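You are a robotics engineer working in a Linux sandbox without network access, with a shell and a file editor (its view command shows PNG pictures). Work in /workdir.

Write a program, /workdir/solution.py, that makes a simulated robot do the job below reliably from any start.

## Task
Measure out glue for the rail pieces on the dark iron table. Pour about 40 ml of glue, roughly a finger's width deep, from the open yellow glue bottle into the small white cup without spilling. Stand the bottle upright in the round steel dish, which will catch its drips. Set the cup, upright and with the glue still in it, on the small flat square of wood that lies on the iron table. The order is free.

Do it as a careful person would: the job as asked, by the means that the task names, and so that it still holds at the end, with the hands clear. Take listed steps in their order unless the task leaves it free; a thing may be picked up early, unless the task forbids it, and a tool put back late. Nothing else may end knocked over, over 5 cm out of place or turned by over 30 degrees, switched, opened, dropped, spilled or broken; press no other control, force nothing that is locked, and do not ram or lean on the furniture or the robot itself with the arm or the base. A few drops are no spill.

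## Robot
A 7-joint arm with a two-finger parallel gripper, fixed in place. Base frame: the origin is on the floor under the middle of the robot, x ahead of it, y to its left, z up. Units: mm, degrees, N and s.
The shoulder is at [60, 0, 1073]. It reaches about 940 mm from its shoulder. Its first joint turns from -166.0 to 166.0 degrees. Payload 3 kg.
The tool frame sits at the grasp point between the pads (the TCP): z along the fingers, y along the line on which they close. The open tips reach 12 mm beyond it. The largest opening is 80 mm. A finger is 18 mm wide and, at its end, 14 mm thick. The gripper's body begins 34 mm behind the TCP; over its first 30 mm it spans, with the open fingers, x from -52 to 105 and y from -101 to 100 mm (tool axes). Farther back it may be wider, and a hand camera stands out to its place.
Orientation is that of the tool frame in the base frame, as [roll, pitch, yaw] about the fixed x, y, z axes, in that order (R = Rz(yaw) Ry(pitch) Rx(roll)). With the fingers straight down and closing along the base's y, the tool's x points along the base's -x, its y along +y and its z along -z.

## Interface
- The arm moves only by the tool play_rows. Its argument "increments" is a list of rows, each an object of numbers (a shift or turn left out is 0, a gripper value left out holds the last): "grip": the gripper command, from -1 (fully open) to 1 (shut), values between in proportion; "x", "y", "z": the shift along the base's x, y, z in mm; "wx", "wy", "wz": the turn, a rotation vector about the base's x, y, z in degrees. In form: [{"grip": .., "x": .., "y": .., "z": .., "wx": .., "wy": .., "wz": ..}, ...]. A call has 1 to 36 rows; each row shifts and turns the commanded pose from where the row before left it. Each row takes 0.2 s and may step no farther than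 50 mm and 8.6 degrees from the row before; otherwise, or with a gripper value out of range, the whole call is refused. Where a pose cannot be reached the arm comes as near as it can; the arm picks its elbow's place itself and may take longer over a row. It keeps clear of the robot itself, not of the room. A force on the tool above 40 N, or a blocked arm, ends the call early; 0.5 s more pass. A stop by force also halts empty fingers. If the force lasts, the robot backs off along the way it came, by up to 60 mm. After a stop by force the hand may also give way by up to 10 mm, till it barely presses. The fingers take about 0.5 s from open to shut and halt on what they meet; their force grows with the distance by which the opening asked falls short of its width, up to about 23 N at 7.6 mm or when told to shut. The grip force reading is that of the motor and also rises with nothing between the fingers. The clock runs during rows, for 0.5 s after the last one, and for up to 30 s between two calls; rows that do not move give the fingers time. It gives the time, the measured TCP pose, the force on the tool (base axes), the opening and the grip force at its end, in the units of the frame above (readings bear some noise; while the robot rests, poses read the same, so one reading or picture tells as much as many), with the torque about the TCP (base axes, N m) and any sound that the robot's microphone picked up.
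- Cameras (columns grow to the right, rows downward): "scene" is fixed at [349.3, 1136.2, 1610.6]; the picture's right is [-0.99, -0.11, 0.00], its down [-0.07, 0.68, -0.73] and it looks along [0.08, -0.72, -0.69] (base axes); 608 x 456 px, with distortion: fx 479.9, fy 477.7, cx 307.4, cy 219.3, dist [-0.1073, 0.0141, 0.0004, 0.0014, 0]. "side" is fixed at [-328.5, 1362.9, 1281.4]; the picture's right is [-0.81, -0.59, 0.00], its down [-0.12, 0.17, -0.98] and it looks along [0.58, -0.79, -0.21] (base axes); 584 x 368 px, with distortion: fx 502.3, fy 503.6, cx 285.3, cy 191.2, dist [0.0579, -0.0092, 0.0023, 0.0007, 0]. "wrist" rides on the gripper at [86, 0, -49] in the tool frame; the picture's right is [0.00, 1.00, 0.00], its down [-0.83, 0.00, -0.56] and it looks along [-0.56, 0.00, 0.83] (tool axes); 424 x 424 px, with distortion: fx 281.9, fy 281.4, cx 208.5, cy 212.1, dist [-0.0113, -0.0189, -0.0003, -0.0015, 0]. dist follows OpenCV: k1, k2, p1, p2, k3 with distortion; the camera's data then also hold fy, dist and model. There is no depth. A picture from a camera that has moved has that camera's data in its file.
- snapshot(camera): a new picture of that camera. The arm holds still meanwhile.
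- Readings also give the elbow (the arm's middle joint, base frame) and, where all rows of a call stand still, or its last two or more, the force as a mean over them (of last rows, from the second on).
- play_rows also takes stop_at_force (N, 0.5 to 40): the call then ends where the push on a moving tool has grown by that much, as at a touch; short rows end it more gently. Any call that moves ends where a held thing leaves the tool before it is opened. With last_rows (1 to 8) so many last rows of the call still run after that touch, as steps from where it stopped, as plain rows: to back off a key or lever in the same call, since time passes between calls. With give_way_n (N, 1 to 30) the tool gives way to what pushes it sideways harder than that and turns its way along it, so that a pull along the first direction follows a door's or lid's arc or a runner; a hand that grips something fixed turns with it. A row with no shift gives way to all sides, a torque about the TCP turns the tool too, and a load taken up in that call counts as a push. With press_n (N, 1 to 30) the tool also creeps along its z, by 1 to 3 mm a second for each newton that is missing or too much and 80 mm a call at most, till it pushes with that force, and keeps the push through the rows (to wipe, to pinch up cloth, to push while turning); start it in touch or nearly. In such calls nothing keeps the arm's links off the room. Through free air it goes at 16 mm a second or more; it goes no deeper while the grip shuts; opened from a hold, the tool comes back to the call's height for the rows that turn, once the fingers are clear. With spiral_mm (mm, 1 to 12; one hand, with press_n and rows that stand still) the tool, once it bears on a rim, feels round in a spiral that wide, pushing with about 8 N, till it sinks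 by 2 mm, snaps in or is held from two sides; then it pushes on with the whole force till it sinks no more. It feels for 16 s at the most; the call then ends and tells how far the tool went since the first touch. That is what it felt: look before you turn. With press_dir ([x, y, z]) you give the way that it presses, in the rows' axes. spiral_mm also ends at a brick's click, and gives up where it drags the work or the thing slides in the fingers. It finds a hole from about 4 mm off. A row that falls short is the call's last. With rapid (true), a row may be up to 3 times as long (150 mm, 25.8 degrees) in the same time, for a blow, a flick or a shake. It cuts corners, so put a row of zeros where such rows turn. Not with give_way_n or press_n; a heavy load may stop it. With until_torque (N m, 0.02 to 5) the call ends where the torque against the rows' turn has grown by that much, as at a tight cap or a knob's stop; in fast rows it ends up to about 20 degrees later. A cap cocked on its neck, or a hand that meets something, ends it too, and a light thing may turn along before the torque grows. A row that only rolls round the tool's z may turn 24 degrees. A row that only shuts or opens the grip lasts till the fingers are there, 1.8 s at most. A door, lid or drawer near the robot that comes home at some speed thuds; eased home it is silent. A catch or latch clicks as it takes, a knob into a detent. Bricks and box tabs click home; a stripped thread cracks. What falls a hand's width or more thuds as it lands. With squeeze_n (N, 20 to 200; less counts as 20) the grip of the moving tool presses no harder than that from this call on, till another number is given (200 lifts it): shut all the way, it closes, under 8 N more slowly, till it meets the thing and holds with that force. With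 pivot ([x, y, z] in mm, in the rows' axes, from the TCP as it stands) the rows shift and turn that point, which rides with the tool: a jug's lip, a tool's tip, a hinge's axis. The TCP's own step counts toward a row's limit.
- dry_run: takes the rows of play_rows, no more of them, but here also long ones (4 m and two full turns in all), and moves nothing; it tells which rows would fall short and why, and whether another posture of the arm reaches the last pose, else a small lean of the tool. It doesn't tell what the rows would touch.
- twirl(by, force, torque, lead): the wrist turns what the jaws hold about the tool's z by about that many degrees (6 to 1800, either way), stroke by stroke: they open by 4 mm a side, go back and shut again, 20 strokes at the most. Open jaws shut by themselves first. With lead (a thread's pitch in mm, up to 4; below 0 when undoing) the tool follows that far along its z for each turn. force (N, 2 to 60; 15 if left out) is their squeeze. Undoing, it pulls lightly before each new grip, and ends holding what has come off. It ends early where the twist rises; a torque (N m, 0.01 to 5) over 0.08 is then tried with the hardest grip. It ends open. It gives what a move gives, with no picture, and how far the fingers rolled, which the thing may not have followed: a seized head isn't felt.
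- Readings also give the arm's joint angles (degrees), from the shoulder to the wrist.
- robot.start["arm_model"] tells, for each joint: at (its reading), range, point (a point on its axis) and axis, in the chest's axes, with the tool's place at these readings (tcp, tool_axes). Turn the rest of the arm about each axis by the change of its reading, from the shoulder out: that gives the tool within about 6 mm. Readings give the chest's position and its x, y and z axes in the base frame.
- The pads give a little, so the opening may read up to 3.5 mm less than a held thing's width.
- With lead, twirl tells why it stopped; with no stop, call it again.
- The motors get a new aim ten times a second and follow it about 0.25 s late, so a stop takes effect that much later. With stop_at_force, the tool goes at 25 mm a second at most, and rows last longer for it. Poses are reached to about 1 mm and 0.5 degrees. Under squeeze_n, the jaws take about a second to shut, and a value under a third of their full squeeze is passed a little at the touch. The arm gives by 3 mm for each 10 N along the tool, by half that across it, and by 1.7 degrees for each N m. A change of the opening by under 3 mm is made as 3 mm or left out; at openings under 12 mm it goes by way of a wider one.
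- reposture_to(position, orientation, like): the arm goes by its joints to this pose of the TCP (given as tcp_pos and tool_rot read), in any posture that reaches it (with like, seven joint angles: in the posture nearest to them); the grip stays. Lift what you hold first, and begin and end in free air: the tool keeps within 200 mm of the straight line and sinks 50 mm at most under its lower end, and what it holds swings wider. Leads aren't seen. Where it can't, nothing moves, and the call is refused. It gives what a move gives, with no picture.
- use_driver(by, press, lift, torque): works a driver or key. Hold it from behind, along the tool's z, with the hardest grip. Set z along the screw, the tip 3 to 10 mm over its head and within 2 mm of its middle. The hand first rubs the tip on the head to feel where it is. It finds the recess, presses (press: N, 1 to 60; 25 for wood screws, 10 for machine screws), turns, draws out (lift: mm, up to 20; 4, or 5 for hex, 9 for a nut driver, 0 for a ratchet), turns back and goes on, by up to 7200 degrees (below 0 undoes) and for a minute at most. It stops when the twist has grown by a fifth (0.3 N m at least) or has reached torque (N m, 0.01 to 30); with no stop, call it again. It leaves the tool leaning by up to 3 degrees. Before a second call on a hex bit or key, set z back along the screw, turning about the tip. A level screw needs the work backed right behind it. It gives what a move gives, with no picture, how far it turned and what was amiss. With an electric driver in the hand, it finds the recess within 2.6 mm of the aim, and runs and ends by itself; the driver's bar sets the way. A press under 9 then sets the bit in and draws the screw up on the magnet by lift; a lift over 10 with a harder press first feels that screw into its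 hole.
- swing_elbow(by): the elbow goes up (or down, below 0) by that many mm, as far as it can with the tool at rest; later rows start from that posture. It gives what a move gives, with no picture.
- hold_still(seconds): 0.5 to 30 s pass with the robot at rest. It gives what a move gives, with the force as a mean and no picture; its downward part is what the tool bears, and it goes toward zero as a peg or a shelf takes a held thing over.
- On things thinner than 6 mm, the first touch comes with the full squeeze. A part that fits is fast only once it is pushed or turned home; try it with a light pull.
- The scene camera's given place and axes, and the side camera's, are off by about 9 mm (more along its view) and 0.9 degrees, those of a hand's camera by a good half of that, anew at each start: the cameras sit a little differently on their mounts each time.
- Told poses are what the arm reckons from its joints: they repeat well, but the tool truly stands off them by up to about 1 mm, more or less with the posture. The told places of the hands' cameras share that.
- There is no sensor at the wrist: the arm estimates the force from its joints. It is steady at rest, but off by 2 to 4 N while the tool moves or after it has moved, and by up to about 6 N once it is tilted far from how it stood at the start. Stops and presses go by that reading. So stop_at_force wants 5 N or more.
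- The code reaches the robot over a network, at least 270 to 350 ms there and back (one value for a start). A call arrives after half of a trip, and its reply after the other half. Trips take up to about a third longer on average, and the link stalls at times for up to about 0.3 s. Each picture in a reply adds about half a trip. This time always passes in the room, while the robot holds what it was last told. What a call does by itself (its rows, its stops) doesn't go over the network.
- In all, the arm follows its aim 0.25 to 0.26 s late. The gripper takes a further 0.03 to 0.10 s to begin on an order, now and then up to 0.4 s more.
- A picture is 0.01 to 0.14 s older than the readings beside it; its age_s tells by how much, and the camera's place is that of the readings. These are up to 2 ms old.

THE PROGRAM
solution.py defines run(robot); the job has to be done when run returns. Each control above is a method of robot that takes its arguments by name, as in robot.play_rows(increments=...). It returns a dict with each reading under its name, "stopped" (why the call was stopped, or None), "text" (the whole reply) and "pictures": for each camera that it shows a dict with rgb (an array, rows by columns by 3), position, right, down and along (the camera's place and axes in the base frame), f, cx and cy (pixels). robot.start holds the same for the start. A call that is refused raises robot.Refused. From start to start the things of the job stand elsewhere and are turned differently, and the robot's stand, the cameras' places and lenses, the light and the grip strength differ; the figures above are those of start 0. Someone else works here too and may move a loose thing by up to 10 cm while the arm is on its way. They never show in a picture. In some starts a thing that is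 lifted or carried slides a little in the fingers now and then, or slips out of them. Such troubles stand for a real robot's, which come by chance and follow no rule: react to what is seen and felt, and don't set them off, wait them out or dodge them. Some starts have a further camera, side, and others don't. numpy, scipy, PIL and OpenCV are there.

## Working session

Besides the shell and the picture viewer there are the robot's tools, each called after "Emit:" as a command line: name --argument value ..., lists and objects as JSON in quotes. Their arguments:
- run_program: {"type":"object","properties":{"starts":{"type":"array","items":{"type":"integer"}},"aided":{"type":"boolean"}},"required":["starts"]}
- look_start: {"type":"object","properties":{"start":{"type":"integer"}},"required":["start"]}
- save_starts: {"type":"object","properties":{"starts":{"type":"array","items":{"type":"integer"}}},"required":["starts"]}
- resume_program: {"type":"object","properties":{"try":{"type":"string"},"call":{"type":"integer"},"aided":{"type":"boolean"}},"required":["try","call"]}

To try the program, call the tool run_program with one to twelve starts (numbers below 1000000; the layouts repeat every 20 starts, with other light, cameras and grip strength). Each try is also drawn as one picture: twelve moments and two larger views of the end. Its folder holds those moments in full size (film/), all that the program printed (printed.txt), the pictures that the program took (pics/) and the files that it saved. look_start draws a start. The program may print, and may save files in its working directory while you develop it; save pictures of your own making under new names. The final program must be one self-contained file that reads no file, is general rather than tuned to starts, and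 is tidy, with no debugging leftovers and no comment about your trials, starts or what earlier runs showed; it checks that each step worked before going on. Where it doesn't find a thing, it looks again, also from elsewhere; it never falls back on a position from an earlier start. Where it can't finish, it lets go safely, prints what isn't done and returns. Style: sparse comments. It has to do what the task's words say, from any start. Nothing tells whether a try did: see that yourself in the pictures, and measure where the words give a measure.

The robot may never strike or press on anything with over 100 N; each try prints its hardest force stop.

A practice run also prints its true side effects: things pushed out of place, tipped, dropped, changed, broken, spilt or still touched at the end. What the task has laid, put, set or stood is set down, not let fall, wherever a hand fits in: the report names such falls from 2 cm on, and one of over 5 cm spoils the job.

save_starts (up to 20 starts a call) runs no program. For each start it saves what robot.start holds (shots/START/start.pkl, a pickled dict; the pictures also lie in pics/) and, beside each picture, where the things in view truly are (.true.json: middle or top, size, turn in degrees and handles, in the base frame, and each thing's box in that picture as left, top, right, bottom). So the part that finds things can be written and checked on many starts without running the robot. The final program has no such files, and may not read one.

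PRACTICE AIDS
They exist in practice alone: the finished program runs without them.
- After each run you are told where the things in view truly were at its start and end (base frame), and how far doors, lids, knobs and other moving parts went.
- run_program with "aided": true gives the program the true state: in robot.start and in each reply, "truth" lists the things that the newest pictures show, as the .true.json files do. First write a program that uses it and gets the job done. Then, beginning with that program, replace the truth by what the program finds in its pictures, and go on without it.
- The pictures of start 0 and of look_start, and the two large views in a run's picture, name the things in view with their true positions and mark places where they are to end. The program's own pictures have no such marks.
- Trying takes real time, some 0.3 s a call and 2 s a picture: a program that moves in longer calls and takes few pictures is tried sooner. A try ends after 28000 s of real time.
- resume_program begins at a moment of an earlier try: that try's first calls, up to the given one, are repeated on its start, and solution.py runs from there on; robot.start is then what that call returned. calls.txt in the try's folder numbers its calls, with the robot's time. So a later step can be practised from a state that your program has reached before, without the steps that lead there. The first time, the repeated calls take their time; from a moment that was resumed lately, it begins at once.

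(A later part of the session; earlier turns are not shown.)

```bash
cd /workdir && rm -f runs/029_*/log.pkl lay20.pkl && python t_fake.py | sed 's/array//g'
```

```text
0 [318.3 256.7   0. ] 0 {'bottle': ([457., 120.]), 'cup': ([345., 119.]), 'dish': ([ 99., 426.]), 'wood': ([187., 119.]), 'jar': ([462., 318.])}
1 [369.7 -80.    0. ] -45 {'bottle': ([437., 120.]), 'cup': ([300., 110.]), 'dish': ([155., 312.]), 'wood': ([ 55., 128.]), 'jar': ([453., 319.])}
2 [318.  254.7   0. ] 0 {'bottle': ([525., 117.]), 'cup': ([315., 152.]), 'dish': ([222., 339.]), 'wood': ([124., 166.]), 'jar': ([453., 319.])}
3 [371.  -81.7   0. ] -45 {'bottle': ([469., 121.]), 'cup': ([355., 113.]), 'dish': ([106., 357.]), 'wood': ([167., 125.]), 'jar': ([453., 320.])}
4 [374.  -81.3   0. ] -45 {'bottle': ([491.,  95.]), 'cup': ([286., 124.]), 'dish': ([115., 377.]), 'wood': ([ 51., 187.]), 'jar': ([455., 320.])}
5 [431.7  20.7   0. ] 45 {'bottle': ([508., 123.]), 'cup': ([399., 205.]), 'dish': ([112., 400.]), 'wood': ([163., 136.]), 'jar': ([450., 316.])}
6 [370.3 257.    0. ] 0 {'bottle': ([496., 119.]), 'cup': ([ 57., 243.]), 'dish': ([217., 295.]), 'wood': ([102., 121.]), 'jar': ([463., 321.])}
7 [369.3 256.3   0. ] 0 {'bottle': ([442., -91.]), 'cup': ([347., 117.]), 'dish': ([181., 213.]), 'wood': ([ 34., 315.]), 'jar': ([461., 321.])}
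8 [320.7 256.3   0. ] 0 {'bottle': ([392., 119.]), 'cup': ([259., 103.]), 'dish': ([ 74., 316.]), 'wood': ([107., 131.]), 'jar': ([457., 321.])}
9 [318.  257.3   0. ] 0 {'bottle': ([494.,  95.]), 'cup': ([261., 165.]), 'dish': ([106., 378.]), 'wood': ([ 73., 210.]), 'jar': ([461., 321.])}
10 [371.3 -81.    0. ] -45 {'bottle': ([346., 112.]), 'cup': ([194., 213.]), 'dish': ([110., 382.]), 'wood': ([ 36., 221.]), 'jar': ([459., 320.])}
11 [372.3 -83.7   0. ] -45 {'bottle': ([450.,  94.]), 'cup': ([343., 137.]), 'dish': ([130., 313.]), 'wood': ([ 95., 104.]), 'jar': ([458., 321.])}
12 [320.7 257.    0. ] 0 {'bottle': ([251., 159.]), 'cup': ([367., 165.]), 'dish': ([113., 324.]), 'wood': ([127., 129.]), 'jar': ([453., 317.])}
13 [372.3 204.7   0. ] 0 {'bottle': ([399., 101.]), 'cup': ([219., 225.]), 'dish': ([ 98., 399.]), 'wood': ([ 74., 135.]), 'jar': ([457., 319.])}
14 [318.7 256.3   0. ] 0 {'bottle': ([ 445., -101.]), 'cup': ([357., 180.]), 'dish': ([179., 315.]), 'wood': ([181., 114.]), 'jar': ([462., 323.])}
15 [369.3 -79.    0. ] -45 {'bottle': ([362., 116.]), 'cup': ([224., 162.]), 'dish': ([ 88., 371.]), 'wood': ([ 35., 128.]), 'jar': ([462., 321.])}
16 [ 83.3 372.    0. ] 45 {'bottle': ([460., 123.]), 'cup': ([289., 108.]), 'dish': ([163., 296.]), 'wood': ([123., 117.]), 'jar': ([460., 321.])}
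17 [374.3 -81.7   0. ] -45 {'bottle': ([422., 110.]), 'cup': ([283., 194.]), 'dish': ([ 78., 365.]), 'wood': ([127., 144.]), 'jar': ([454., 317.])}
18 [367.3 -81.7   0. ] -45 {'bottle': ([448., 121.]), 'cup': ([340., 172.]), 'dish': ([140., 318.]), 'wood': ([120., 130.]), 'jar': ([456., 318.])}
19 [371.3 -83.3   0. ] -45 {'bottle': ([495., 108.]), 'cup': ([304., 139.]), 'dish': ([123., 336.]), 'wood': ([ 46., 122.]), 'jar': ([457., 320.])}
14 cup [420 135] FAIL 0 3s []
14 cup [420 147] FAIL 0 3s []
14 cup [420 160] FAIL 1 4s ['there is no clear way to the cup.']
14 cup [420 172] FAIL 1 5s ['there is no clear way to the cup.']
14 cup [447 135] FAIL 0 3s []
14 cup [447 147] FAIL 18 152s ['', 'a move fell short.', 'there is no clear way to the cup.']
14 cup [447 160] FAIL 7 6s ['there is no clear way to the cup.']
14 cup [447 172] FAIL 1 5s ['there is no clear way to the cup.']
14 cup [475 135] FAIL 0 3s []
14 cup [475 147] FAIL 1 4s ['there is no clear way to the cup.']
14 cup [475 160] FAIL 18 47s ['', 'a move fell short.', 'there is no clear way to the cup.']
14 cup [475 172] FAIL 1 4s ['there is no clear way to the cup.']
```

```bash
cd /workdir && ls && wc -l src/*.py && cat src/g_job.py
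```

```text
__pycache__
ba.py
ba14.pkl
carve.py
dev.py
exp1.py
exp2.py
exp3.py
exp_cfg.py
f.txt
f1.txt
f2.txt
fake.py
ft.sh
h5.png
held_28.pkl
held_s.pkl
keep_010.py
keep_011.py
keep_013.py
keep_014.py
keep_022.py
keep_024.py
keep_028.py
keep_029.py
kin.py
lay20.pkl
lib.py
meas.py
mk_held.py
mont.py
ortho.py
ov.py
pics
pm.py
res_cfg.py
runs
shots
showlog.py
sm.pkl
so.py
solution.py
sp.py
src
start0
surv.pkl
t_b.py
t_b2.py
t_bind.py
t_c.py
t_c2.py
t_cb.py
t_close.py
t_cup.py
t_dbg.py
t_est.py
t_fake.py
t_fr.py
t_g2.py
t_g3.py
t_gauge.py
t_h10.py
t_h11.py
t_h2.py
t_h3.py
t_h4.py
t_h5.py
t_h6.py
t_h7.py
t_h8.py
t_h9.py
t_held.py
t_lay.py
t_lv.py
t_map.py
t_p.py
t_pics.py
t_prep.py
t_reg.py
t_rev.py
t_seek.py
t_th.py
t_v.py
t_wash.py
tab.py
v
v1.py
v2.py
v3.py
v4.py
vol.py
wire.py
z_aided.py
z_dump.py
z_exp.py
z_log.py
z_res.py
  235 src/a_model.py
  206 src/b_see.py
  165 src/bb_things.py
  124 src/c_plan.py
   76 src/d_move.py
   58 src/e_grasp.py
  248 src/f_eyes.py
  455 src/g_job.py
 1567 total


class Job:
    SAFE_HEIGHT = 1210.0
    STATIONS = ((270, 200, 135), (300, 150, 195), (300, 20, 250), (150, 300, 180), (420, 120, 150),
                (420, -100, 220), (300, 450, 130), (150, 0, 240))

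    def __init__(self, robot):
        self.move, self.arm = Mover(robot), Arm(robot.start)
        self.eyes = Eyes(robot, self.move, self.arm)
        self.planner = self.held = self.hold = self.heading = self.lips = None
        self.vacated, self.crowded, self.regrips = [], False, 0
        self.tilt, self.wet_tilt, self.poured, self.pours = 0.0, np.inf, 0.0, 0

    def obstacles(self, *left_out):
        return self.eyes.cylinders(self.held, *left_out)

    def ways_up(self):
        above = raised(self.move.pose, max(0, self.SAFE_HEIGHT - self.move.pose[2]))
        return np.array([above, backed(above, 60)])

    def reach(self, ways, cost, opening, target=None, wanted=25):
        """Takes the empty hand to the start of the best of these approaches and returns that approach."""
        cost = cost + self.planner.hand_cost(ways, hand_balls(opening), self.obstacles(target), wanted)
        ranked = np.argsort(cost)[:np.isfinite(cost).sum()]
        for first in range(0, min(len(ranked), 400), 40):
            some = ranked[first:first + 40]
            way = self.reach_any(ways[some], cost[some], opening)
            if way is not None:
                return way
        raise Blocked(f"there is no clear way to the {target or 'next viewpoint'}")

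    def reach_any(self, ways, cost, opening):
        move, planner, things = self.move, self.planner, self.obstacles()
        wide = max(opening, move.width)
        direct, corners, q = planner.routes(move.pose, move.q, ways[:, 0], wide, things)
        direct += cost + planner.arm_cost(q, ways, things)[0] + 5 * move.cramped
        if direct.min() > cost.min() + 1:
            tops = raised(ways[:, 0], np.maximum(0, self.SAFE_HEIGHT - ways[:, 0, 2]))
            rising, ways_up, q = planner.routes(move.pose, move.q, self.ways_up(), wide, things)
            other, postures = planner.repostures(q[rising.argmin()], tops, ways, wide, things)
            other += cost + rising.min() + 0.7
            if other.min() < direct.min():
                with contextlib.suppress(Blocked):
                    move.go(ways_up[rising.argmin()], opening=opening)
                if move.pose[2] < self.SAFE_HEIGHT - 60:
                    raise Blocked("the hand does not get clear of the table")
                move.reposture(tops[other.argmin()], postures[other.argmin()])
                move.go(ways[other.argmin(), 0])
                return ways[other.argmin()]
        if not np.isfinite(direct.min()):
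            return None
        move.go(corners[direct.argmin()], opening=opening)
        return ways[direct.argmin()]

    def visit(self, poses, cost=0.0):
        """Goes to the best of these poses in free air, if any can be reached."""
        try:
            self.reach(poses[:, None], cost, FULL_OPENING, wanted=60)
        except Blocked:
            return False
        return True

    def view_table(self, stations):
        """Wrist pictures of the table, each station being a point on it and a heading, in its frame."""
        room, views = self.planner.room, []
        for x, y, heading in stations:
            poses = camera_poses(room.to_base([x, y, TABLE]), (450, 390), room.yaw + heading + np.array([0, -25, 25]),
                                 (68, 80))
            if self.visit(poses, np.abs(poses[:, 3] - poses[0, 3]) / 80 + norm(poses - poses[0]) / 500):
                views.append(self.eyes.wrist())
        return views

    def survey(self):
        move, eyes, views = self.move, self.eyes, []
        ahead = bearing(eyes.scene_middle() - self.arm.shoulder)
        side = np.sign(wrap(bearing(move.pose - np.r_[self.arm.shoulder, 0, 0, 0]) - ahead)) or 1
        for turn in side * np.array([22, -22, -60, 60]):
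            move.go([*(self.arm.shoulder + 400 * unit(ahead + turn))[:2], 1290, 180 + ahead + 0.3 * turn, 0, 92])
            views.append(eyes.wrist())
            if len(views) > 1 and eyes.find_room(views):
                break
        else:
            raise Trouble("the iron table was not found")
        self.planner = Planner(self.arm, eyes.room)
        eyes.study(views + self.view_table(self.STATIONS[:3]))
        self.planner = Planner(self.arm, eyes.room)
        self.locate(self.STATIONS[::-1])
        eyes.align_scene()

    def locate(self, stations=STATIONS):
        """Looks from further places for whatever is missing."""
        if not self.eyes.missing():
            return
        self.visit(self.ways_up())
        views = []
        for station in stations:
            views += self.view_table([station])
            if len(views) > 1:
                self.eyes.seek(views[-3:])
            if not self.eyes.missing():
                return
        raise Gone("could not find the " + " or the ".join(self.eyes.missing()))

    def settled(self, name):
        """Looks again and tells whether that thing, and all else, still stands where it was."""
        shifts = self.eyes.review(name, self.held, self.hold)
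        if name not in shifts or self.eyes.missing() and not self.held:
            raise Trouble("lost sight of the " + " and the ".join(self.eyes.missing()))
        return shifts[name] < 6 and max(shifts.values()) < 15

    def close_in(self, name, way, wary):
        """Follows an approach, looking at each step, and grips. Backs out unless the thing is in the fingers."""
        move, eyes = self.move, self.eyes
        with contextlib.suppress(Trouble):
            for pose in way[1:]:
                move.go(pose, 18)
                if wary and not eyes.confirms(name):
                    break
            else:
                move.set_opening(0)
                if THINGS[name].gripped(move.width) and (not wary or eyes.confirms(name)):
                    return True
                move.set_opening(THINGS[name].opening)
        move.go(way[0], 18)
        return False

    def take(self, name):
        move, at, failures = self.move, self.eyes.at, 0
        for _ in range(6):
            place = at[name]
            if name == "cup":
                way = self.reach(*cup_grips(place, self.crowded), CUP_OPENING, name)
            else:
                way = self.reach(*bottle_grips(place, bearing(place - self.arm.shoulder)), FULL_OPENING, name, 16)
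            if self.settled(name):
                way[:, :3] += at[name] - place
                if self.close_in(name, way, failures < 2):
                    break
                failures += self.settled(name)
        else:
            self.eyes.lose(name)
            raise Trouble(f"could not grip the {name}")
        self.held, self.hold = name, Hold(move.pose, at[name], THINGS[name])
        if at[name][2] < TABLE + 5:
            self.vacated.insert(0, at[name])
        lifts = np.tile(raised(move.pose, 12), (9, 1))
        lifts[1:, :3] += 6 * unit(np.arange(0, 360, 45.0))
        move.go(self.planner.freest(lifts, np.r_[hand_balls(move.width), self.hold.balls], self.obstacles()), 12)
        self.check_hold()
        if self.needs_new_grip():
            self.set_back(at[name])
            self.take(name)

    def needs_new_grip(self):
        """Tells whether the bottle has slid so far that its shoulder is close to the pads."""
        slid = self.hold.height > HIGHEST_GRIP and self.regrips < (8 if self.hold.dangling else 3)
        self.regrips += slid
        return slid

    def holding(self):
        return THINGS[self.held].gripped(self.move.width)

    def check_hold(self):
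        if not self.holding():
            raise Trouble(f"the {self.held} left the fingers")
        if self.held == "bottle":
            self.eyes.update_hold(self.hold)

    def carry(self, corners):
        self.move.go(corners[:2], 18, 5)
        self.move.go(corners[[1, 1, 2, 3, 4]], 25, 5.5)
        self.check_hold()

    def hover(self, place, support=None):
        """Brings the held thing over a place, in a way that leaves room to set it down and withdraw."""
        move, planner, hold = self.move, self.planner, self.hold
        below, beside = self.eyes.cylinders(*set(THINGS) - {support}), self.obstacles(support)
        for step in (12.0, 3.0):
            headings = move.pose[3] + np.arange(-180, 180, step)
            downs = hold.pose_for(place, headings)
            overs = raised(downs, 50)
            leaving = between([downs, raised(downs, -hold.slide), *self.withdrawal(downs)], (1, 1, 3))
            paths = np.concatenate([approaches(overs, downs), leaving], 1)
            cost, corners, q = planner.routes(move.pose, move.q, overs, move.width, beside, hold, below)
            cost += planner.hand_cost(paths, hand_balls(THINGS[self.held].opening), self.obstacles(), 16)
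            cost += planner.hand_cost(paths[:, :6], hold.balls, beside, 3, table=False)
            cost += planner.arm_cost(q, paths, self.obstacles())[0]
            if np.isfinite(cost.min()):
                self.carry(corners[cost.argmin()])
                return headings[cost.argmin()]
        raise Blocked(f"there is no clear way for the {self.held} to the {support or 'table'}")

    def withdrawal(self, poses):
        if self.held == "cup":
            return [(poses + out_of_cup(poses)) / 2, out_of_cup(poses)]
        return [backed(poses, 16), backed(poses, 28, 85)]

    def lower(self, height):
        """Goes down by touch to this height of the TCP, and on by what it may be off. Tells whether it touched."""
        move = self.move
        for force in (6, 9, 13):
            drops = np.arange(2, max(move.aim[2] - height + 8 + self.hold.slide, 3), 2)
            touched = not move.play([raised(move.aim, -drop) for drop in drops], stop_at_force=force)
            if not touched or move.pose[2] < height + 4 or not self.holding():
                break
        return touched

    def set_down(self, place, heading, support=None):
        """Lowers the held thing and lets go if it stands as it should. Tells whether it did."""
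        move, down = self.move, self.hold.pose_for(place, heading)
        for height in (50, 32):
            move.go(raised(down, height), 18, 4)
            if support and not self.settled(support):
                return False
        stands = self.lower(down[2]) and move.pose[2] < down[2] + 17
        if not self.holding():
            raise Trouble(f"the {self.held} left the fingers")
        moved = support and self.eyes.review(support, self.held, self.hold).get(support, np.inf) > 9
        if stands and not moved:
            self.eyes.at[self.held] = place
            self.let_go()
            return True
        move.go(raised(down, 50), 18)
        if not moved or support in self.eyes.missing():
            self.eyes.lose(support)
            raise Trouble(f"the {self.held} did not come to stand where it should")
        return False

    def set_back(self, place):
        self.lower(self.hold.pose_for(place, 0)[2])
        self.let_go()

    def let_go(self):
        self.move.set_opening(THINGS[self.held].opening)
        corners, self.held, self.hold = self.withdrawal(self.move.aim), None, None
        self.move.go(corners, 18)

    def put(self, name):
        support = THINGS[name].support
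        if self.held != name:
            self.take(name)
        for _ in range(4):
            seat = self.eyes.seat(support)
            if self.set_down(seat, self.hover(seat, support), support):
                self.settled(name)
                return
        raise Trouble(f"the {support} does not stay in one place")

    def go_to_pour(self):
        move, planner, things, cup = self.move, self.planner, self.obstacles(), self.eyes.at["cup"]
        for step in (12.0, 4.0):
            headings = np.arange(0, 360, step)
            lips = pour_lips(planner.room, self.hold, cup, headings, things)
            arcs, fall = self.hold.pose_for(lips, headings[:, None], TILTS, LIP), lips[:, -5, 2] - cup[2] - CUP_H
            cost, corners, q = planner.routes(move.pose, move.q, arcs[:, 0], move.width, things, self.hold)
            cost += planner.arm_cost(q, arcs, things)[0] + np.where(fall < 130, fall / 25, np.inf)
            if np.isfinite(cost.min()):
                self.heading, self.lips = headings[cost.argmin()], lips[cost.argmin()]
                return self.carry(corners[cost.argmin()])
        raise Blocked("there is no room to pour")

    def tipped(self, tilts):
        lips = np.stack([np.interp(tilts, TILTS, column) for column in self.lips.T], -1)
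        return self.hold.pose_for(lips, self.heading, tilts, LIP)

    def tip_to(self, tilt, rate=4.0, first=()):
        """Tips the bottle with its lip over the cup, about rate degrees a row, by way of the tilts in first."""
        offset = self.move.aim - self.tipped(self.tilt)
        offset[3] = wrap(offset[3])
        tilts = np.r_[self.tilt, first]
        count = int(max(abs(tilt - tilts[-1]) / rate, norm(offset) / 6) + 1)
        tilts = np.r_[tilts[:-1], np.linspace(tilts[-1], tilt, count + 1)]
        done = self.move.play((self.tipped(tilts) + offset * np.linspace(1, 0, len(tilts))[:, None])[1:])
        self.tilt = self.move.aim[5] - self.hold.pitch
        if not done:
            raise Trouble(f"tipping was stopped: {self.move.reply['stopped']}")

    def gauge(self):
        """Measures the glue in the cup and keeps the bottle's lip aimed at the cup."""
        cup = self.eyes.at["cup"]
        volume = self.eyes.gauge(self.hold)
        self.lips = self.lips + self.eyes.at["cup"] - cup
        self.tilt = self.move.aim[5] - self.hold.pitch
        if self.hold.dangling:
            raise Trouble("the bottle has slid in the fingers")
        return volume

    def pour(self):
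        if self.held != "bottle":
            self.take("bottle")
        for _ in range(4):
            self.go_to_pour()
            if self.needs_new_grip():
                return self.put_aside()
            if self.settled("cup"):
                break
        else:
            raise Trouble("the cup does not stay in one place")
        self.tip_to(DRY_TILT)
        self.poured = max(self.poured, self.gauge() or 0)
        while self.short_of_glue():
            if np.isfinite(self.wet_tilt):
                self.tip_to(self.wet_tilt - 2, 3)
            self.trickle()
            self.pours += 1
            self.move.wait(3)
            self.poured = resting_volume(self.gauge) or self.poured
        self.tip_to(0)

    def trickle(self):
        """Tips the bottle further, step by step, until enough glue is on its way, and then back.

        The level in the cup can lag behind, so a running bottle is also reckoned to add some glue at each step.
        """
        before, blind = self.poured, 0
        while self.tilt < TILTS[-1]:
            volume = self.gauge()
            blind = blind + 1 if volume is None and self.tilt > DRY_TILT + 10 else 0
            if blind > 2:
                self.eyes.lose("cup")
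                raise Trouble("cannot see into the cup")
            if volume is not None:
                self.poured = max(before, volume, 0.6 * self.poured + 0.4 * volume)
            step, gain = np.interp(self.tilt, *POUR_STEPS), np.interp(self.poured, *STEP_ML)
            if self.poured > before + 4 or self.tilt > self.wet_tilt:
                self.wet_tilt = self.tilt
                share = max(0, (WANTED_ML - AFTER_FLOW_ML - self.poured) / gain)
                if share < 1:
                    self.poured += share * gain + AFTER_FLOW_ML
                    rows = np.arange(1, share * STEP_ROWS)
                    return self.tip_to(self.tilt - 10, first=self.tilt + step * rows / STEP_ROWS)
                self.poured += gain
            self.tip_to(self.tilt + step * (not blind))
        self.tip_to(self.tilt - 10)

    def short_of_glue(self):
        return self.poured < WANTED_ML - 6 and self.pours < 4

    def inspect(self, name, distance, turns=np.arange(-90, 91, 30)):
        """Looks at a thing from close by."""
        middle = self.eyes.at[name] + THINGS[name].height / 2 * UP
        poses = camera_poses(middle, (distance, distance + 60), self.move.pose[3] + turns, (34, 46, 60))
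        self.visit(poses, poses[:, 5] / 30)
        self.settled(name)

    def undone(self):
        eyes = self.eyes
        checks = (("the cup is not on the wood", self.held != "cup" and eyes.stands_on("cup", "wood")),
                  (f"the cup holds {self.poured:.0f} ml of glue", -6 <= self.poured - WANTED_ML <= 10),
                  ("the bottle is not in the dish", self.held != "bottle" and eyes.stands_on("bottle", "dish")))
        return [text for text, done in checks if not done]

    def next_step(self):
        bottle_away = self.held != "bottle" and self.eyes.stands_on("bottle", "dish")
        if self.held == "cup" or not self.eyes.stands_on("cup", "wood"):
            bottle_first = self.held == "bottle" or self.crowded and not self.held and not bottle_away
            return lambda: self.put("bottle" if bottle_first else "cup")
        if self.short_of_glue():
            return self.pour
        return None if bottle_away else lambda: self.put("bottle")

    def check_result(self):
        """Tells whether a last look from close by leaves nothing to do."""
        self.inspect("bottle", 300)
        volumes = []
        for turns in (np.arange(-90, 91, 30), np.array([-90, -60, 60, 90])):
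            self.inspect("cup", 210, turns)
            volume = resting_volume(self.eyes.gauge)
            if volume is not None:
                volumes.append(volume)
                if abs(volume - self.poured) < 7:
                    break
        if len(volumes) == 2:  # it takes two views to overrule what was measured while pouring
            self.poured = float(np.median([self.poured, *volumes]))
        return self.next_step() is None

    def lose_held(self):
        """Notes that the held thing will have to be looked for, under the hand."""
        self.eyes.at[self.held] = np.r_[(self.move.pose[:3] + axes_of(self.move.pose) @ self.hold.foot)[:2], TABLE]
        self.eyes.lose(self.held)

    def recover(self, keep_holding):
        """Rights the bottle and, unless the next step can go on with what is held, frees the hand."""
        if not self.held:
            ways_out = np.array([backed(self.move.pose, *way) for way in ((10, 10), (0, 40), (45, 25), (30, 90))])
            with contextlib.suppress(Blocked):
                self.move.go(self.planner.freest(ways_out, hand_balls(self.move.width), self.obstacles()), 12)
        elif not self.holding():
            self.lose_held()
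            if self.move.width > NECK_R and self.tilt < 1:  # the fingers have caught the bottle's neck
                self.lower(TABLE + NECK_H + 10)
            self.tilt = 0.0
            self.let_go()
        else:
            if self.tilt > 1:
                self.tip_to(0)
            if not keep_holding:
                self.put_aside()

    def put_aside(self):
        """Stands the bottle in the dish, or else sets the held thing on a spot that is known to be free."""
        spots = [(place, None) for place in self.vacated]
        if self.held == "bottle" and "dish" in self.eyes.at:
            spots.insert(0, (self.eyes.seat("dish"), "dish"))
        for place, support in spots:
            with contextlib.suppress(Blocked):
                if self.set_down(place, self.hover(place, support), support):
                    return
        raise Blocked(f"there is nowhere to put the {self.held}")

    def work(self):
        self.survey()
        setback = None
        for _ in range(18):
            try:
                if setback or self.eyes.missing():
                    self.recover(keep_holding=not isinstance(setback, Blocked) and not self.eyes.missing())
                self.locate()
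                step, setback = self.next_step(), None
                if step:
                    step()
                elif self.check_result():
                    return
            except Gone:
                raise
            except Trouble as trouble:
                print(f"Trying again: {trouble}.")
                self.crowded |= isinstance(trouble, Blocked)
                setback = trouble
        raise Trouble("too many things went wrong")

    def leave(self):
        """Ends with the hand empty and clear of everything."""
        with contextlib.suppress(Trouble):
            if self.held:
                self.recover(keep_holding=False)
        with contextlib.suppress(Trouble):
            if self.held:
                self.lose_held()
                self.set_back(TABLE * UP)
        with contextlib.suppress(Trouble):
            if self.planner:
                self.visit(self.ways_up())


def run(robot):
    job = Job(robot)
    try:
        job.work()
    except Trouble as trouble:
        print(f"Giving up: {trouble}.")
        job.leave()
    undone = job.undone()
    print("Not done: " + "; ".join(undone) + "." if undone else f"Done, with about {job.poured:.0f} ml in the cup.")
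```

```bash
cd /workdir && cat src/c_plan.py src/d_move.py src/e_grasp.py
```

```text
class Hold:
    """How an upright thing sits in the hand: its foot and its axes in the tool frame."""

    def __init__(self, pose, foot, thing):
        tool = axes_of(pose)
        self.foot = (np.asarray(foot) - pose[:3]) @ tool
        self.axes = tool.T @ yaw_matrix(pose[3])
        self.lean, self.pitch, self.thing = pose[4], pose[5], thing
        self.first_height = self.height

    @property
    def balls(self):
        return carried(self.thing.balls, self.foot, self.axes)

    @property
    def height(self):
        """How far over its foot the thing is gripped."""
        return -self.foot @ self.axes[:, 2]

    @property
    def slide(self):
        """How far the thing seems to have slid down since it was gripped."""
        return max(0.0, self.height - self.first_height)

    @property
    def dangling(self):
        """Whether the bottle hangs by the edge of its shoulder."""
        return self.height > SHOULDER_H - 5

    def point(self, point):
        return self.foot + self.axes @ point

    def pose_for(self, place, heading, tilt=0.0, point=(0, 0, 0)):
        """The tool pose that brings a point of the thing to a place, tipped forward by tilt."""
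        heading, tilt = np.broadcast_arrays(np.asarray(heading, float), np.asarray(tilt, float))
        pose = np.stack([0 * tilt] * 3 + [heading, self.lean + 0 * tilt, self.pitch + tilt], -1)
        pose[..., :3] = place - axes_of(pose) @ self.point(point)
        return pose


def crowding(gap, wanted):
    """The cost of passing something closely; infinite for a touch."""
    return np.where(gap < 2, np.inf, 3 * np.maximum(0, 1 - gap / wanted) ** 2)


class Planner:
    """Chooses among many ways to do a move the one that is clearest of things and of joint limits."""

    LEVELS = (0, 25, 40, 60, 85, 115, 150, 190, 250)

    def __init__(self, arm, room):
        self.arm, self.room = arm, room

    def hand_cost(self, paths, balls, cylinders, wanted=25, table=True):
        gap = self.room.clearance(carried(balls, paths[..., :3], axes_of(paths)), cylinders, table)
        return crowding(gap.min(-1), wanted)

    def arm_cost(self, q, paths, cylinders):
        postures, miss = self.arm.follow(q, paths)
        gap = self.room.clearance(self.arm.balls(postures), cylinders).min(-1)
        cost = crowding(gap - 5, 35) + self.arm.strain(postures).max(-1)
        return np.where(miss > 4, np.inf, cost), postures

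    def freest(self, poses, balls, cylinders):
        """The first of these poses that is well clear of everything, or else the clearest."""
        gaps = self.room.clearance(carried(balls, poses[:, :3], axes_of(poses)), cylinders, table=False)
        return poses[np.minimum(gaps, 8).argmax()]

    def routes(self, start, q, goals, opening, cylinders, hold=None, over=()):
        """For each goal the cost, the corners and the last posture of the best way up, across and down.

        The cylinders in over may be touched at the way's two ends by a held thing.
        """
        ends = np.repeat(goals[:, None], 2, 1)
        turn = wrap(goals[:, 3] - start[3])
        ends[:, 0, 3], ends[:, 1, 3] = start[3] + turn, start[3] + turn - np.copysign(360, turn)
        ends = ends.reshape(-1, 6)
        hand, things = hand_balls(opening), [*cylinders, *over]
        best, ways = np.full(len(ends), np.inf), np.zeros((len(ends), 5, 6))
        for level, detour in itertools.product(self.LEVELS, range(3)):
            cost = level / 150 + 0.15 * (detour > 0)
            todo = np.flatnonzero((best > cost) & (np.abs(ends[:, 3] - start[3]) < 260))
            if not len(todo):
                continue
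            corners = np.stack(np.broadcast_arrays(start, start, start, ends[todo], ends[todo]), 1)
            corners[:, 1:4, 2] = np.maximum(corners[:, 1:4, 2], np.minimum(start[2], ends[todo, 2:3]) + level)
            corners[:, 2] = (corners[:, 1] + corners[:, 3]) / 2
            if detour:
                corners[:, 2] = corners[:, 2 * detour - 1] - np.r_[140 * unit(self.room.yaw), 0, 0, 0]
            paths = between(list(corners.swapaxes(0, 1)), (5, *[(11, 11), (7, 17), (17, 7)][detour], 5))
            cost += self.hand_cost(paths, hand, things) + self.hand_cost(paths[:, 4:-5], hand, things) / 2
            if hold is not None:
                cost += self.hand_cost(paths, hold.balls, cylinders, 10, table=False)
                cost += self.hand_cost(paths[:, 4:-5], hold.balls, things, hold.thing.berth)
            better = cost < best[todo]
            best[todo[better]], ways[todo[better]] = cost[better], corners[better]
        last = np.zeros((len(ends), 7))
        good = np.flatnonzero(np.isfinite(best))
        if len(good):
            cost, postures = self.arm_cost(q, between(list(ways[good].swapaxes(0, 1)), (3, 16, 16, 3)), things)
            best[good] += cost + np.abs(ends[good, 3] - start[3]) / 400
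            last[good] = postures[:, -1]
        pick = 2 * np.arange(len(goals)) + best.reshape(-1, 2).argmin(1)
        return best[pick], ways[pick], last[pick]

    def repostures(self, q, tops, ways, opening, cylinders):
        """For each approach the cost and the joint angles of the best posture to take up above it."""
        seeds = np.array([[-0.6 * side * elbow, 30, side * elbow, 100, side * roll, bend, side * 50]
                          for side in (-1, 1) for elbow in (-45, 0, 45) for roll, bend in ((120, 40), (20, 100))])
        index = np.repeat(np.arange(len(ways)), len(seeds))
        seeds = np.tile(seeds, (len(ways), 1))
        seeds[:, 0] += bearing(ways[index, -1] - np.r_[self.arm.shoulder, 0, 0, 0])
        descents = np.linspace(ways[:, 0], tops, 7, axis=1)
        paths = np.concatenate([ways[:, ::-1], descents], 1)[index]
        cost, postures = self.arm_cost(self.arm.solve(seeds, paths[:, 0], 30)[0], paths, cylinders)
        cost += self.hand_cost(descents, hand_balls(opening), cylinders, 16)[index] / 3
        swings = np.linspace(q, postures[:, -1], 14, axis=1)
        hand = carried(hand_balls(opening), *self.arm.forward(swings)[:2])
        balls = np.concatenate([hand, self.arm.balls(swings)], -2)
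        cost += crowding(self.room.clearance(balls, cylinders).min(-1), 60) + norm(postures[:, -1] - q) / 800
        pick = cost.reshape(len(ways), -1).argmin(1) + np.searchsorted(index, np.arange(len(ways)))
        return cost[pick], postures[pick, -1]


class Mover:
    """Sends moves to the robot and keeps its latest readings."""

    def __init__(self, robot):
        self.robot, self.cramped = robot, False
        self.note(robot.start)
        self.aim = self.pose

    def note(self, reply):
        self.reply, self.width = reply, reply["width"]
        self.q = np.array(reply["joint angles"], float)
        self.pose = pose_of(reply["tcp_pos"], Rotation.from_euler("xyz", reply["tool_rot"], degrees=True).as_matrix())
        if reply["stopped"]:
            self.aim = self.pose
        return reply

    def call(self, control, **arguments):
        try:
            return self.note(getattr(self.robot, control)(**arguments))
        except self.robot.Refused as refusal:
            raise Trouble(f"a move was refused: {refusal}") from refusal

    def play(self, poses, opening=None, **options):
        """One row for each pose. Tells whether all rows ran."""
        for first in range(0, len(poses), 36):
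            chunk = np.array([self.aim, *poses[first:first + 36]])
            turns = Rotation.from_matrix(axes_of(chunk))
            steps = np.c_[np.diff(chunk[:, :3], axis=0), (turns[1:] * turns[:-1].inv()).as_rotvec(degrees=True)]
            rows = [dict(zip(("x", "y", "z", "wx", "wy", "wz"), map(float, step))) for step in steps]
            if opening is not None:
                rows[0]["grip"] = 1 - opening / 40
            if self.call("play_rows", increments=rows, **options)["stopped"]:
                return False
            self.aim = chunk[-1]
        return True

    def eased(self, corners, step, turn):
        """Poses through the corners, slowing down at each of them."""
        corners = np.array(corners, float).reshape(-1, 6)
        corners[:, 3] += 360 * np.round((self.aim[3] - corners[0, 3]) / 360)
        if len(corners) > 3 and np.allclose(corners[2], (corners[1] + corners[3]) / 2):
            corners = np.delete(corners, 2, 0)
        poses = []
        for a, b in zip([self.aim, *corners], corners):
            length = max(norm(b[:3] - a[:3]) / step, np.abs(b[3:] - a[3:]).sum() / turn)
            if length > 0.15:
                count = int(np.ceil(length + 1.4))
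                weights = np.minimum(1, 0.3 + 0.5 * np.minimum(np.arange(count), np.arange(count)[::-1]))
                weights = np.r_[weights, np.ones(max(0, int(np.ceil(length - weights.sum()))))]
                weights = np.r_[np.sort(weights)[::2], np.sort(weights)[1::2][::-1]]
                poses += [a + (b - a) * t for t in np.cumsum(weights) / weights.sum()]
        return poses or [corners[-1]]

    def go(self, corners, step=42.0, turn=7.5, **options):
        poses = self.eased(corners, step, turn)
        if not self.play(poses, **options):
            raise Trouble(f"a move was stopped: {self.reply['stopped']}")
        if norm(self.pose[:3] - poses[-1][:3]) > 10:
            self.cramped = True
            raise Blocked("a move fell short")

    def set_opening(self, opening):
        self.call("play_rows", increments=[{"grip": 1 - opening / 40}])

    def wait(self, seconds):
        self.call("hold_still", seconds=seconds)

    def reposture(self, pose, like):
        self.cramped = False
        rotation = Rotation.from_matrix(axes_of(pose)).as_euler("xyz", degrees=True)
        self.call("reposture_to", position=pose[:3].tolist(), orientation=rotation.tolist(), like=like.tolist())
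        if self.reply["stopped"]:
            raise Trouble(f"a change of posture was stopped: {self.reply['stopped']}")
        self.aim = pose


LIP = np.array([NECK_R, 0, BOTTLE_H])
TILTS = np.arange(0.0, 96.0, 5.0)


def backed(poses, back, up=0.0):
    poses = raised(poses, up)
    poses[..., :3] -= back * axes_of(poses)[..., 2]
    return poses


def approaches(entries, poses):
    return np.linspace(entries, poses, 6, axis=1)


def out_of_cup(grips):
    return backed(grips, 44, np.interp(grips[..., 5], (34, 55), (12, 27)))


def cup_grips(cup, crowded):
    """Approaches that end pinching the cup's wall, one finger inside, and how little each is liked."""
    pitches = (103, 97, 91, 85, 78, 70, 62, 55, 48, 42, 34) if crowded else (85, 70, 55, 42, 34)
    heading, side, pitch = grid(np.arange(0, 360, 4 if crowded else 8), (-1, 1), pitches).T
    depth, slope = np.interp(pitch, (34, 55), (8, 11))[:, None], (CUP_R - CUP_FOOT_R) / CUP_H
    grips = np.c_[cup + (CUP_R - 2.5 - slope * depth) * unit(heading + 90 * side) + (CUP_H - depth) * UP,
                  heading, -side * 0.8 * np.degrees(np.arctan(slope)), pitch]
    return approaches(out_of_cup(grips), grips), ((85 - pitch) / 45) ** 2


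def bottle_grips(bottle, ahead):
    """Approaches that end with the palm at the bottle's side, where it keeps the bottle from swinging."""
    turn, higher, steep = grid(np.arange(-90, 91, 3), (0, 5, 10), (0, 1)).T
    grips = np.c_[bottle - GRIP_BACK * unit(ahead + turn) + (GRIP_HEIGHT + higher)[:, None] * UP,
                  ahead + turn, 0 * turn, GRIP_PITCH + 0 * turn]
    entries = np.where(steep[:, None], backed(grips, 65, 70), backed(grips, 80, 30))
    return approaches(entries, grips), higher / 10 + 0.3 * steep


def camera_poses(target, distances, headings, pitches):
    """Tool poses from which the wrist camera looks straight at a point."""
    distance, heading, pitch = grid(distances, headings, pitches).T
    poses = np.c_[np.zeros((len(pitch), 3)), heading, 0 * pitch, pitch]
    poses[:, :3] = target - np.einsum("nij,nj->ni", axes_of(poses), CAMERA_AT + distance[:, None] * CAMERA_ALONG)
    return poses


def pour_lips(room, hold, cup, headings, cylinders):
    """For each heading where the bottle's lip is to be at TILTS, as low over the cup as is safe."""
    lips = cup + CUP_H * UP - np.interp(TILTS, (0, 45, 75), (75, 6, -6))[:, None] * unit(headings)[:, None]
    arcs = hold.pose_for(lips, headings[:, None], TILTS, LIP)
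    balls = np.r_[hold.balls, hand_balls(2 * BOTTLE_R)]
    heights = np.full(arcs.shape[:2], 250.0)
    for height in range(244, 30, -6):
        trial = raised(arcs, height)
        gap = room.clearance(carried(balls, trial[..., :3], axes_of(trial)), cylinders)
        heights[(gap > np.interp(TILTS, (0, 30, 45, 60), (42, 36, 36, 17))) & (heights < height + 11)] = height
    return raised(lips, np.maximum.accumulate(heights[:, ::-1], 1)[:, ::-1])
```

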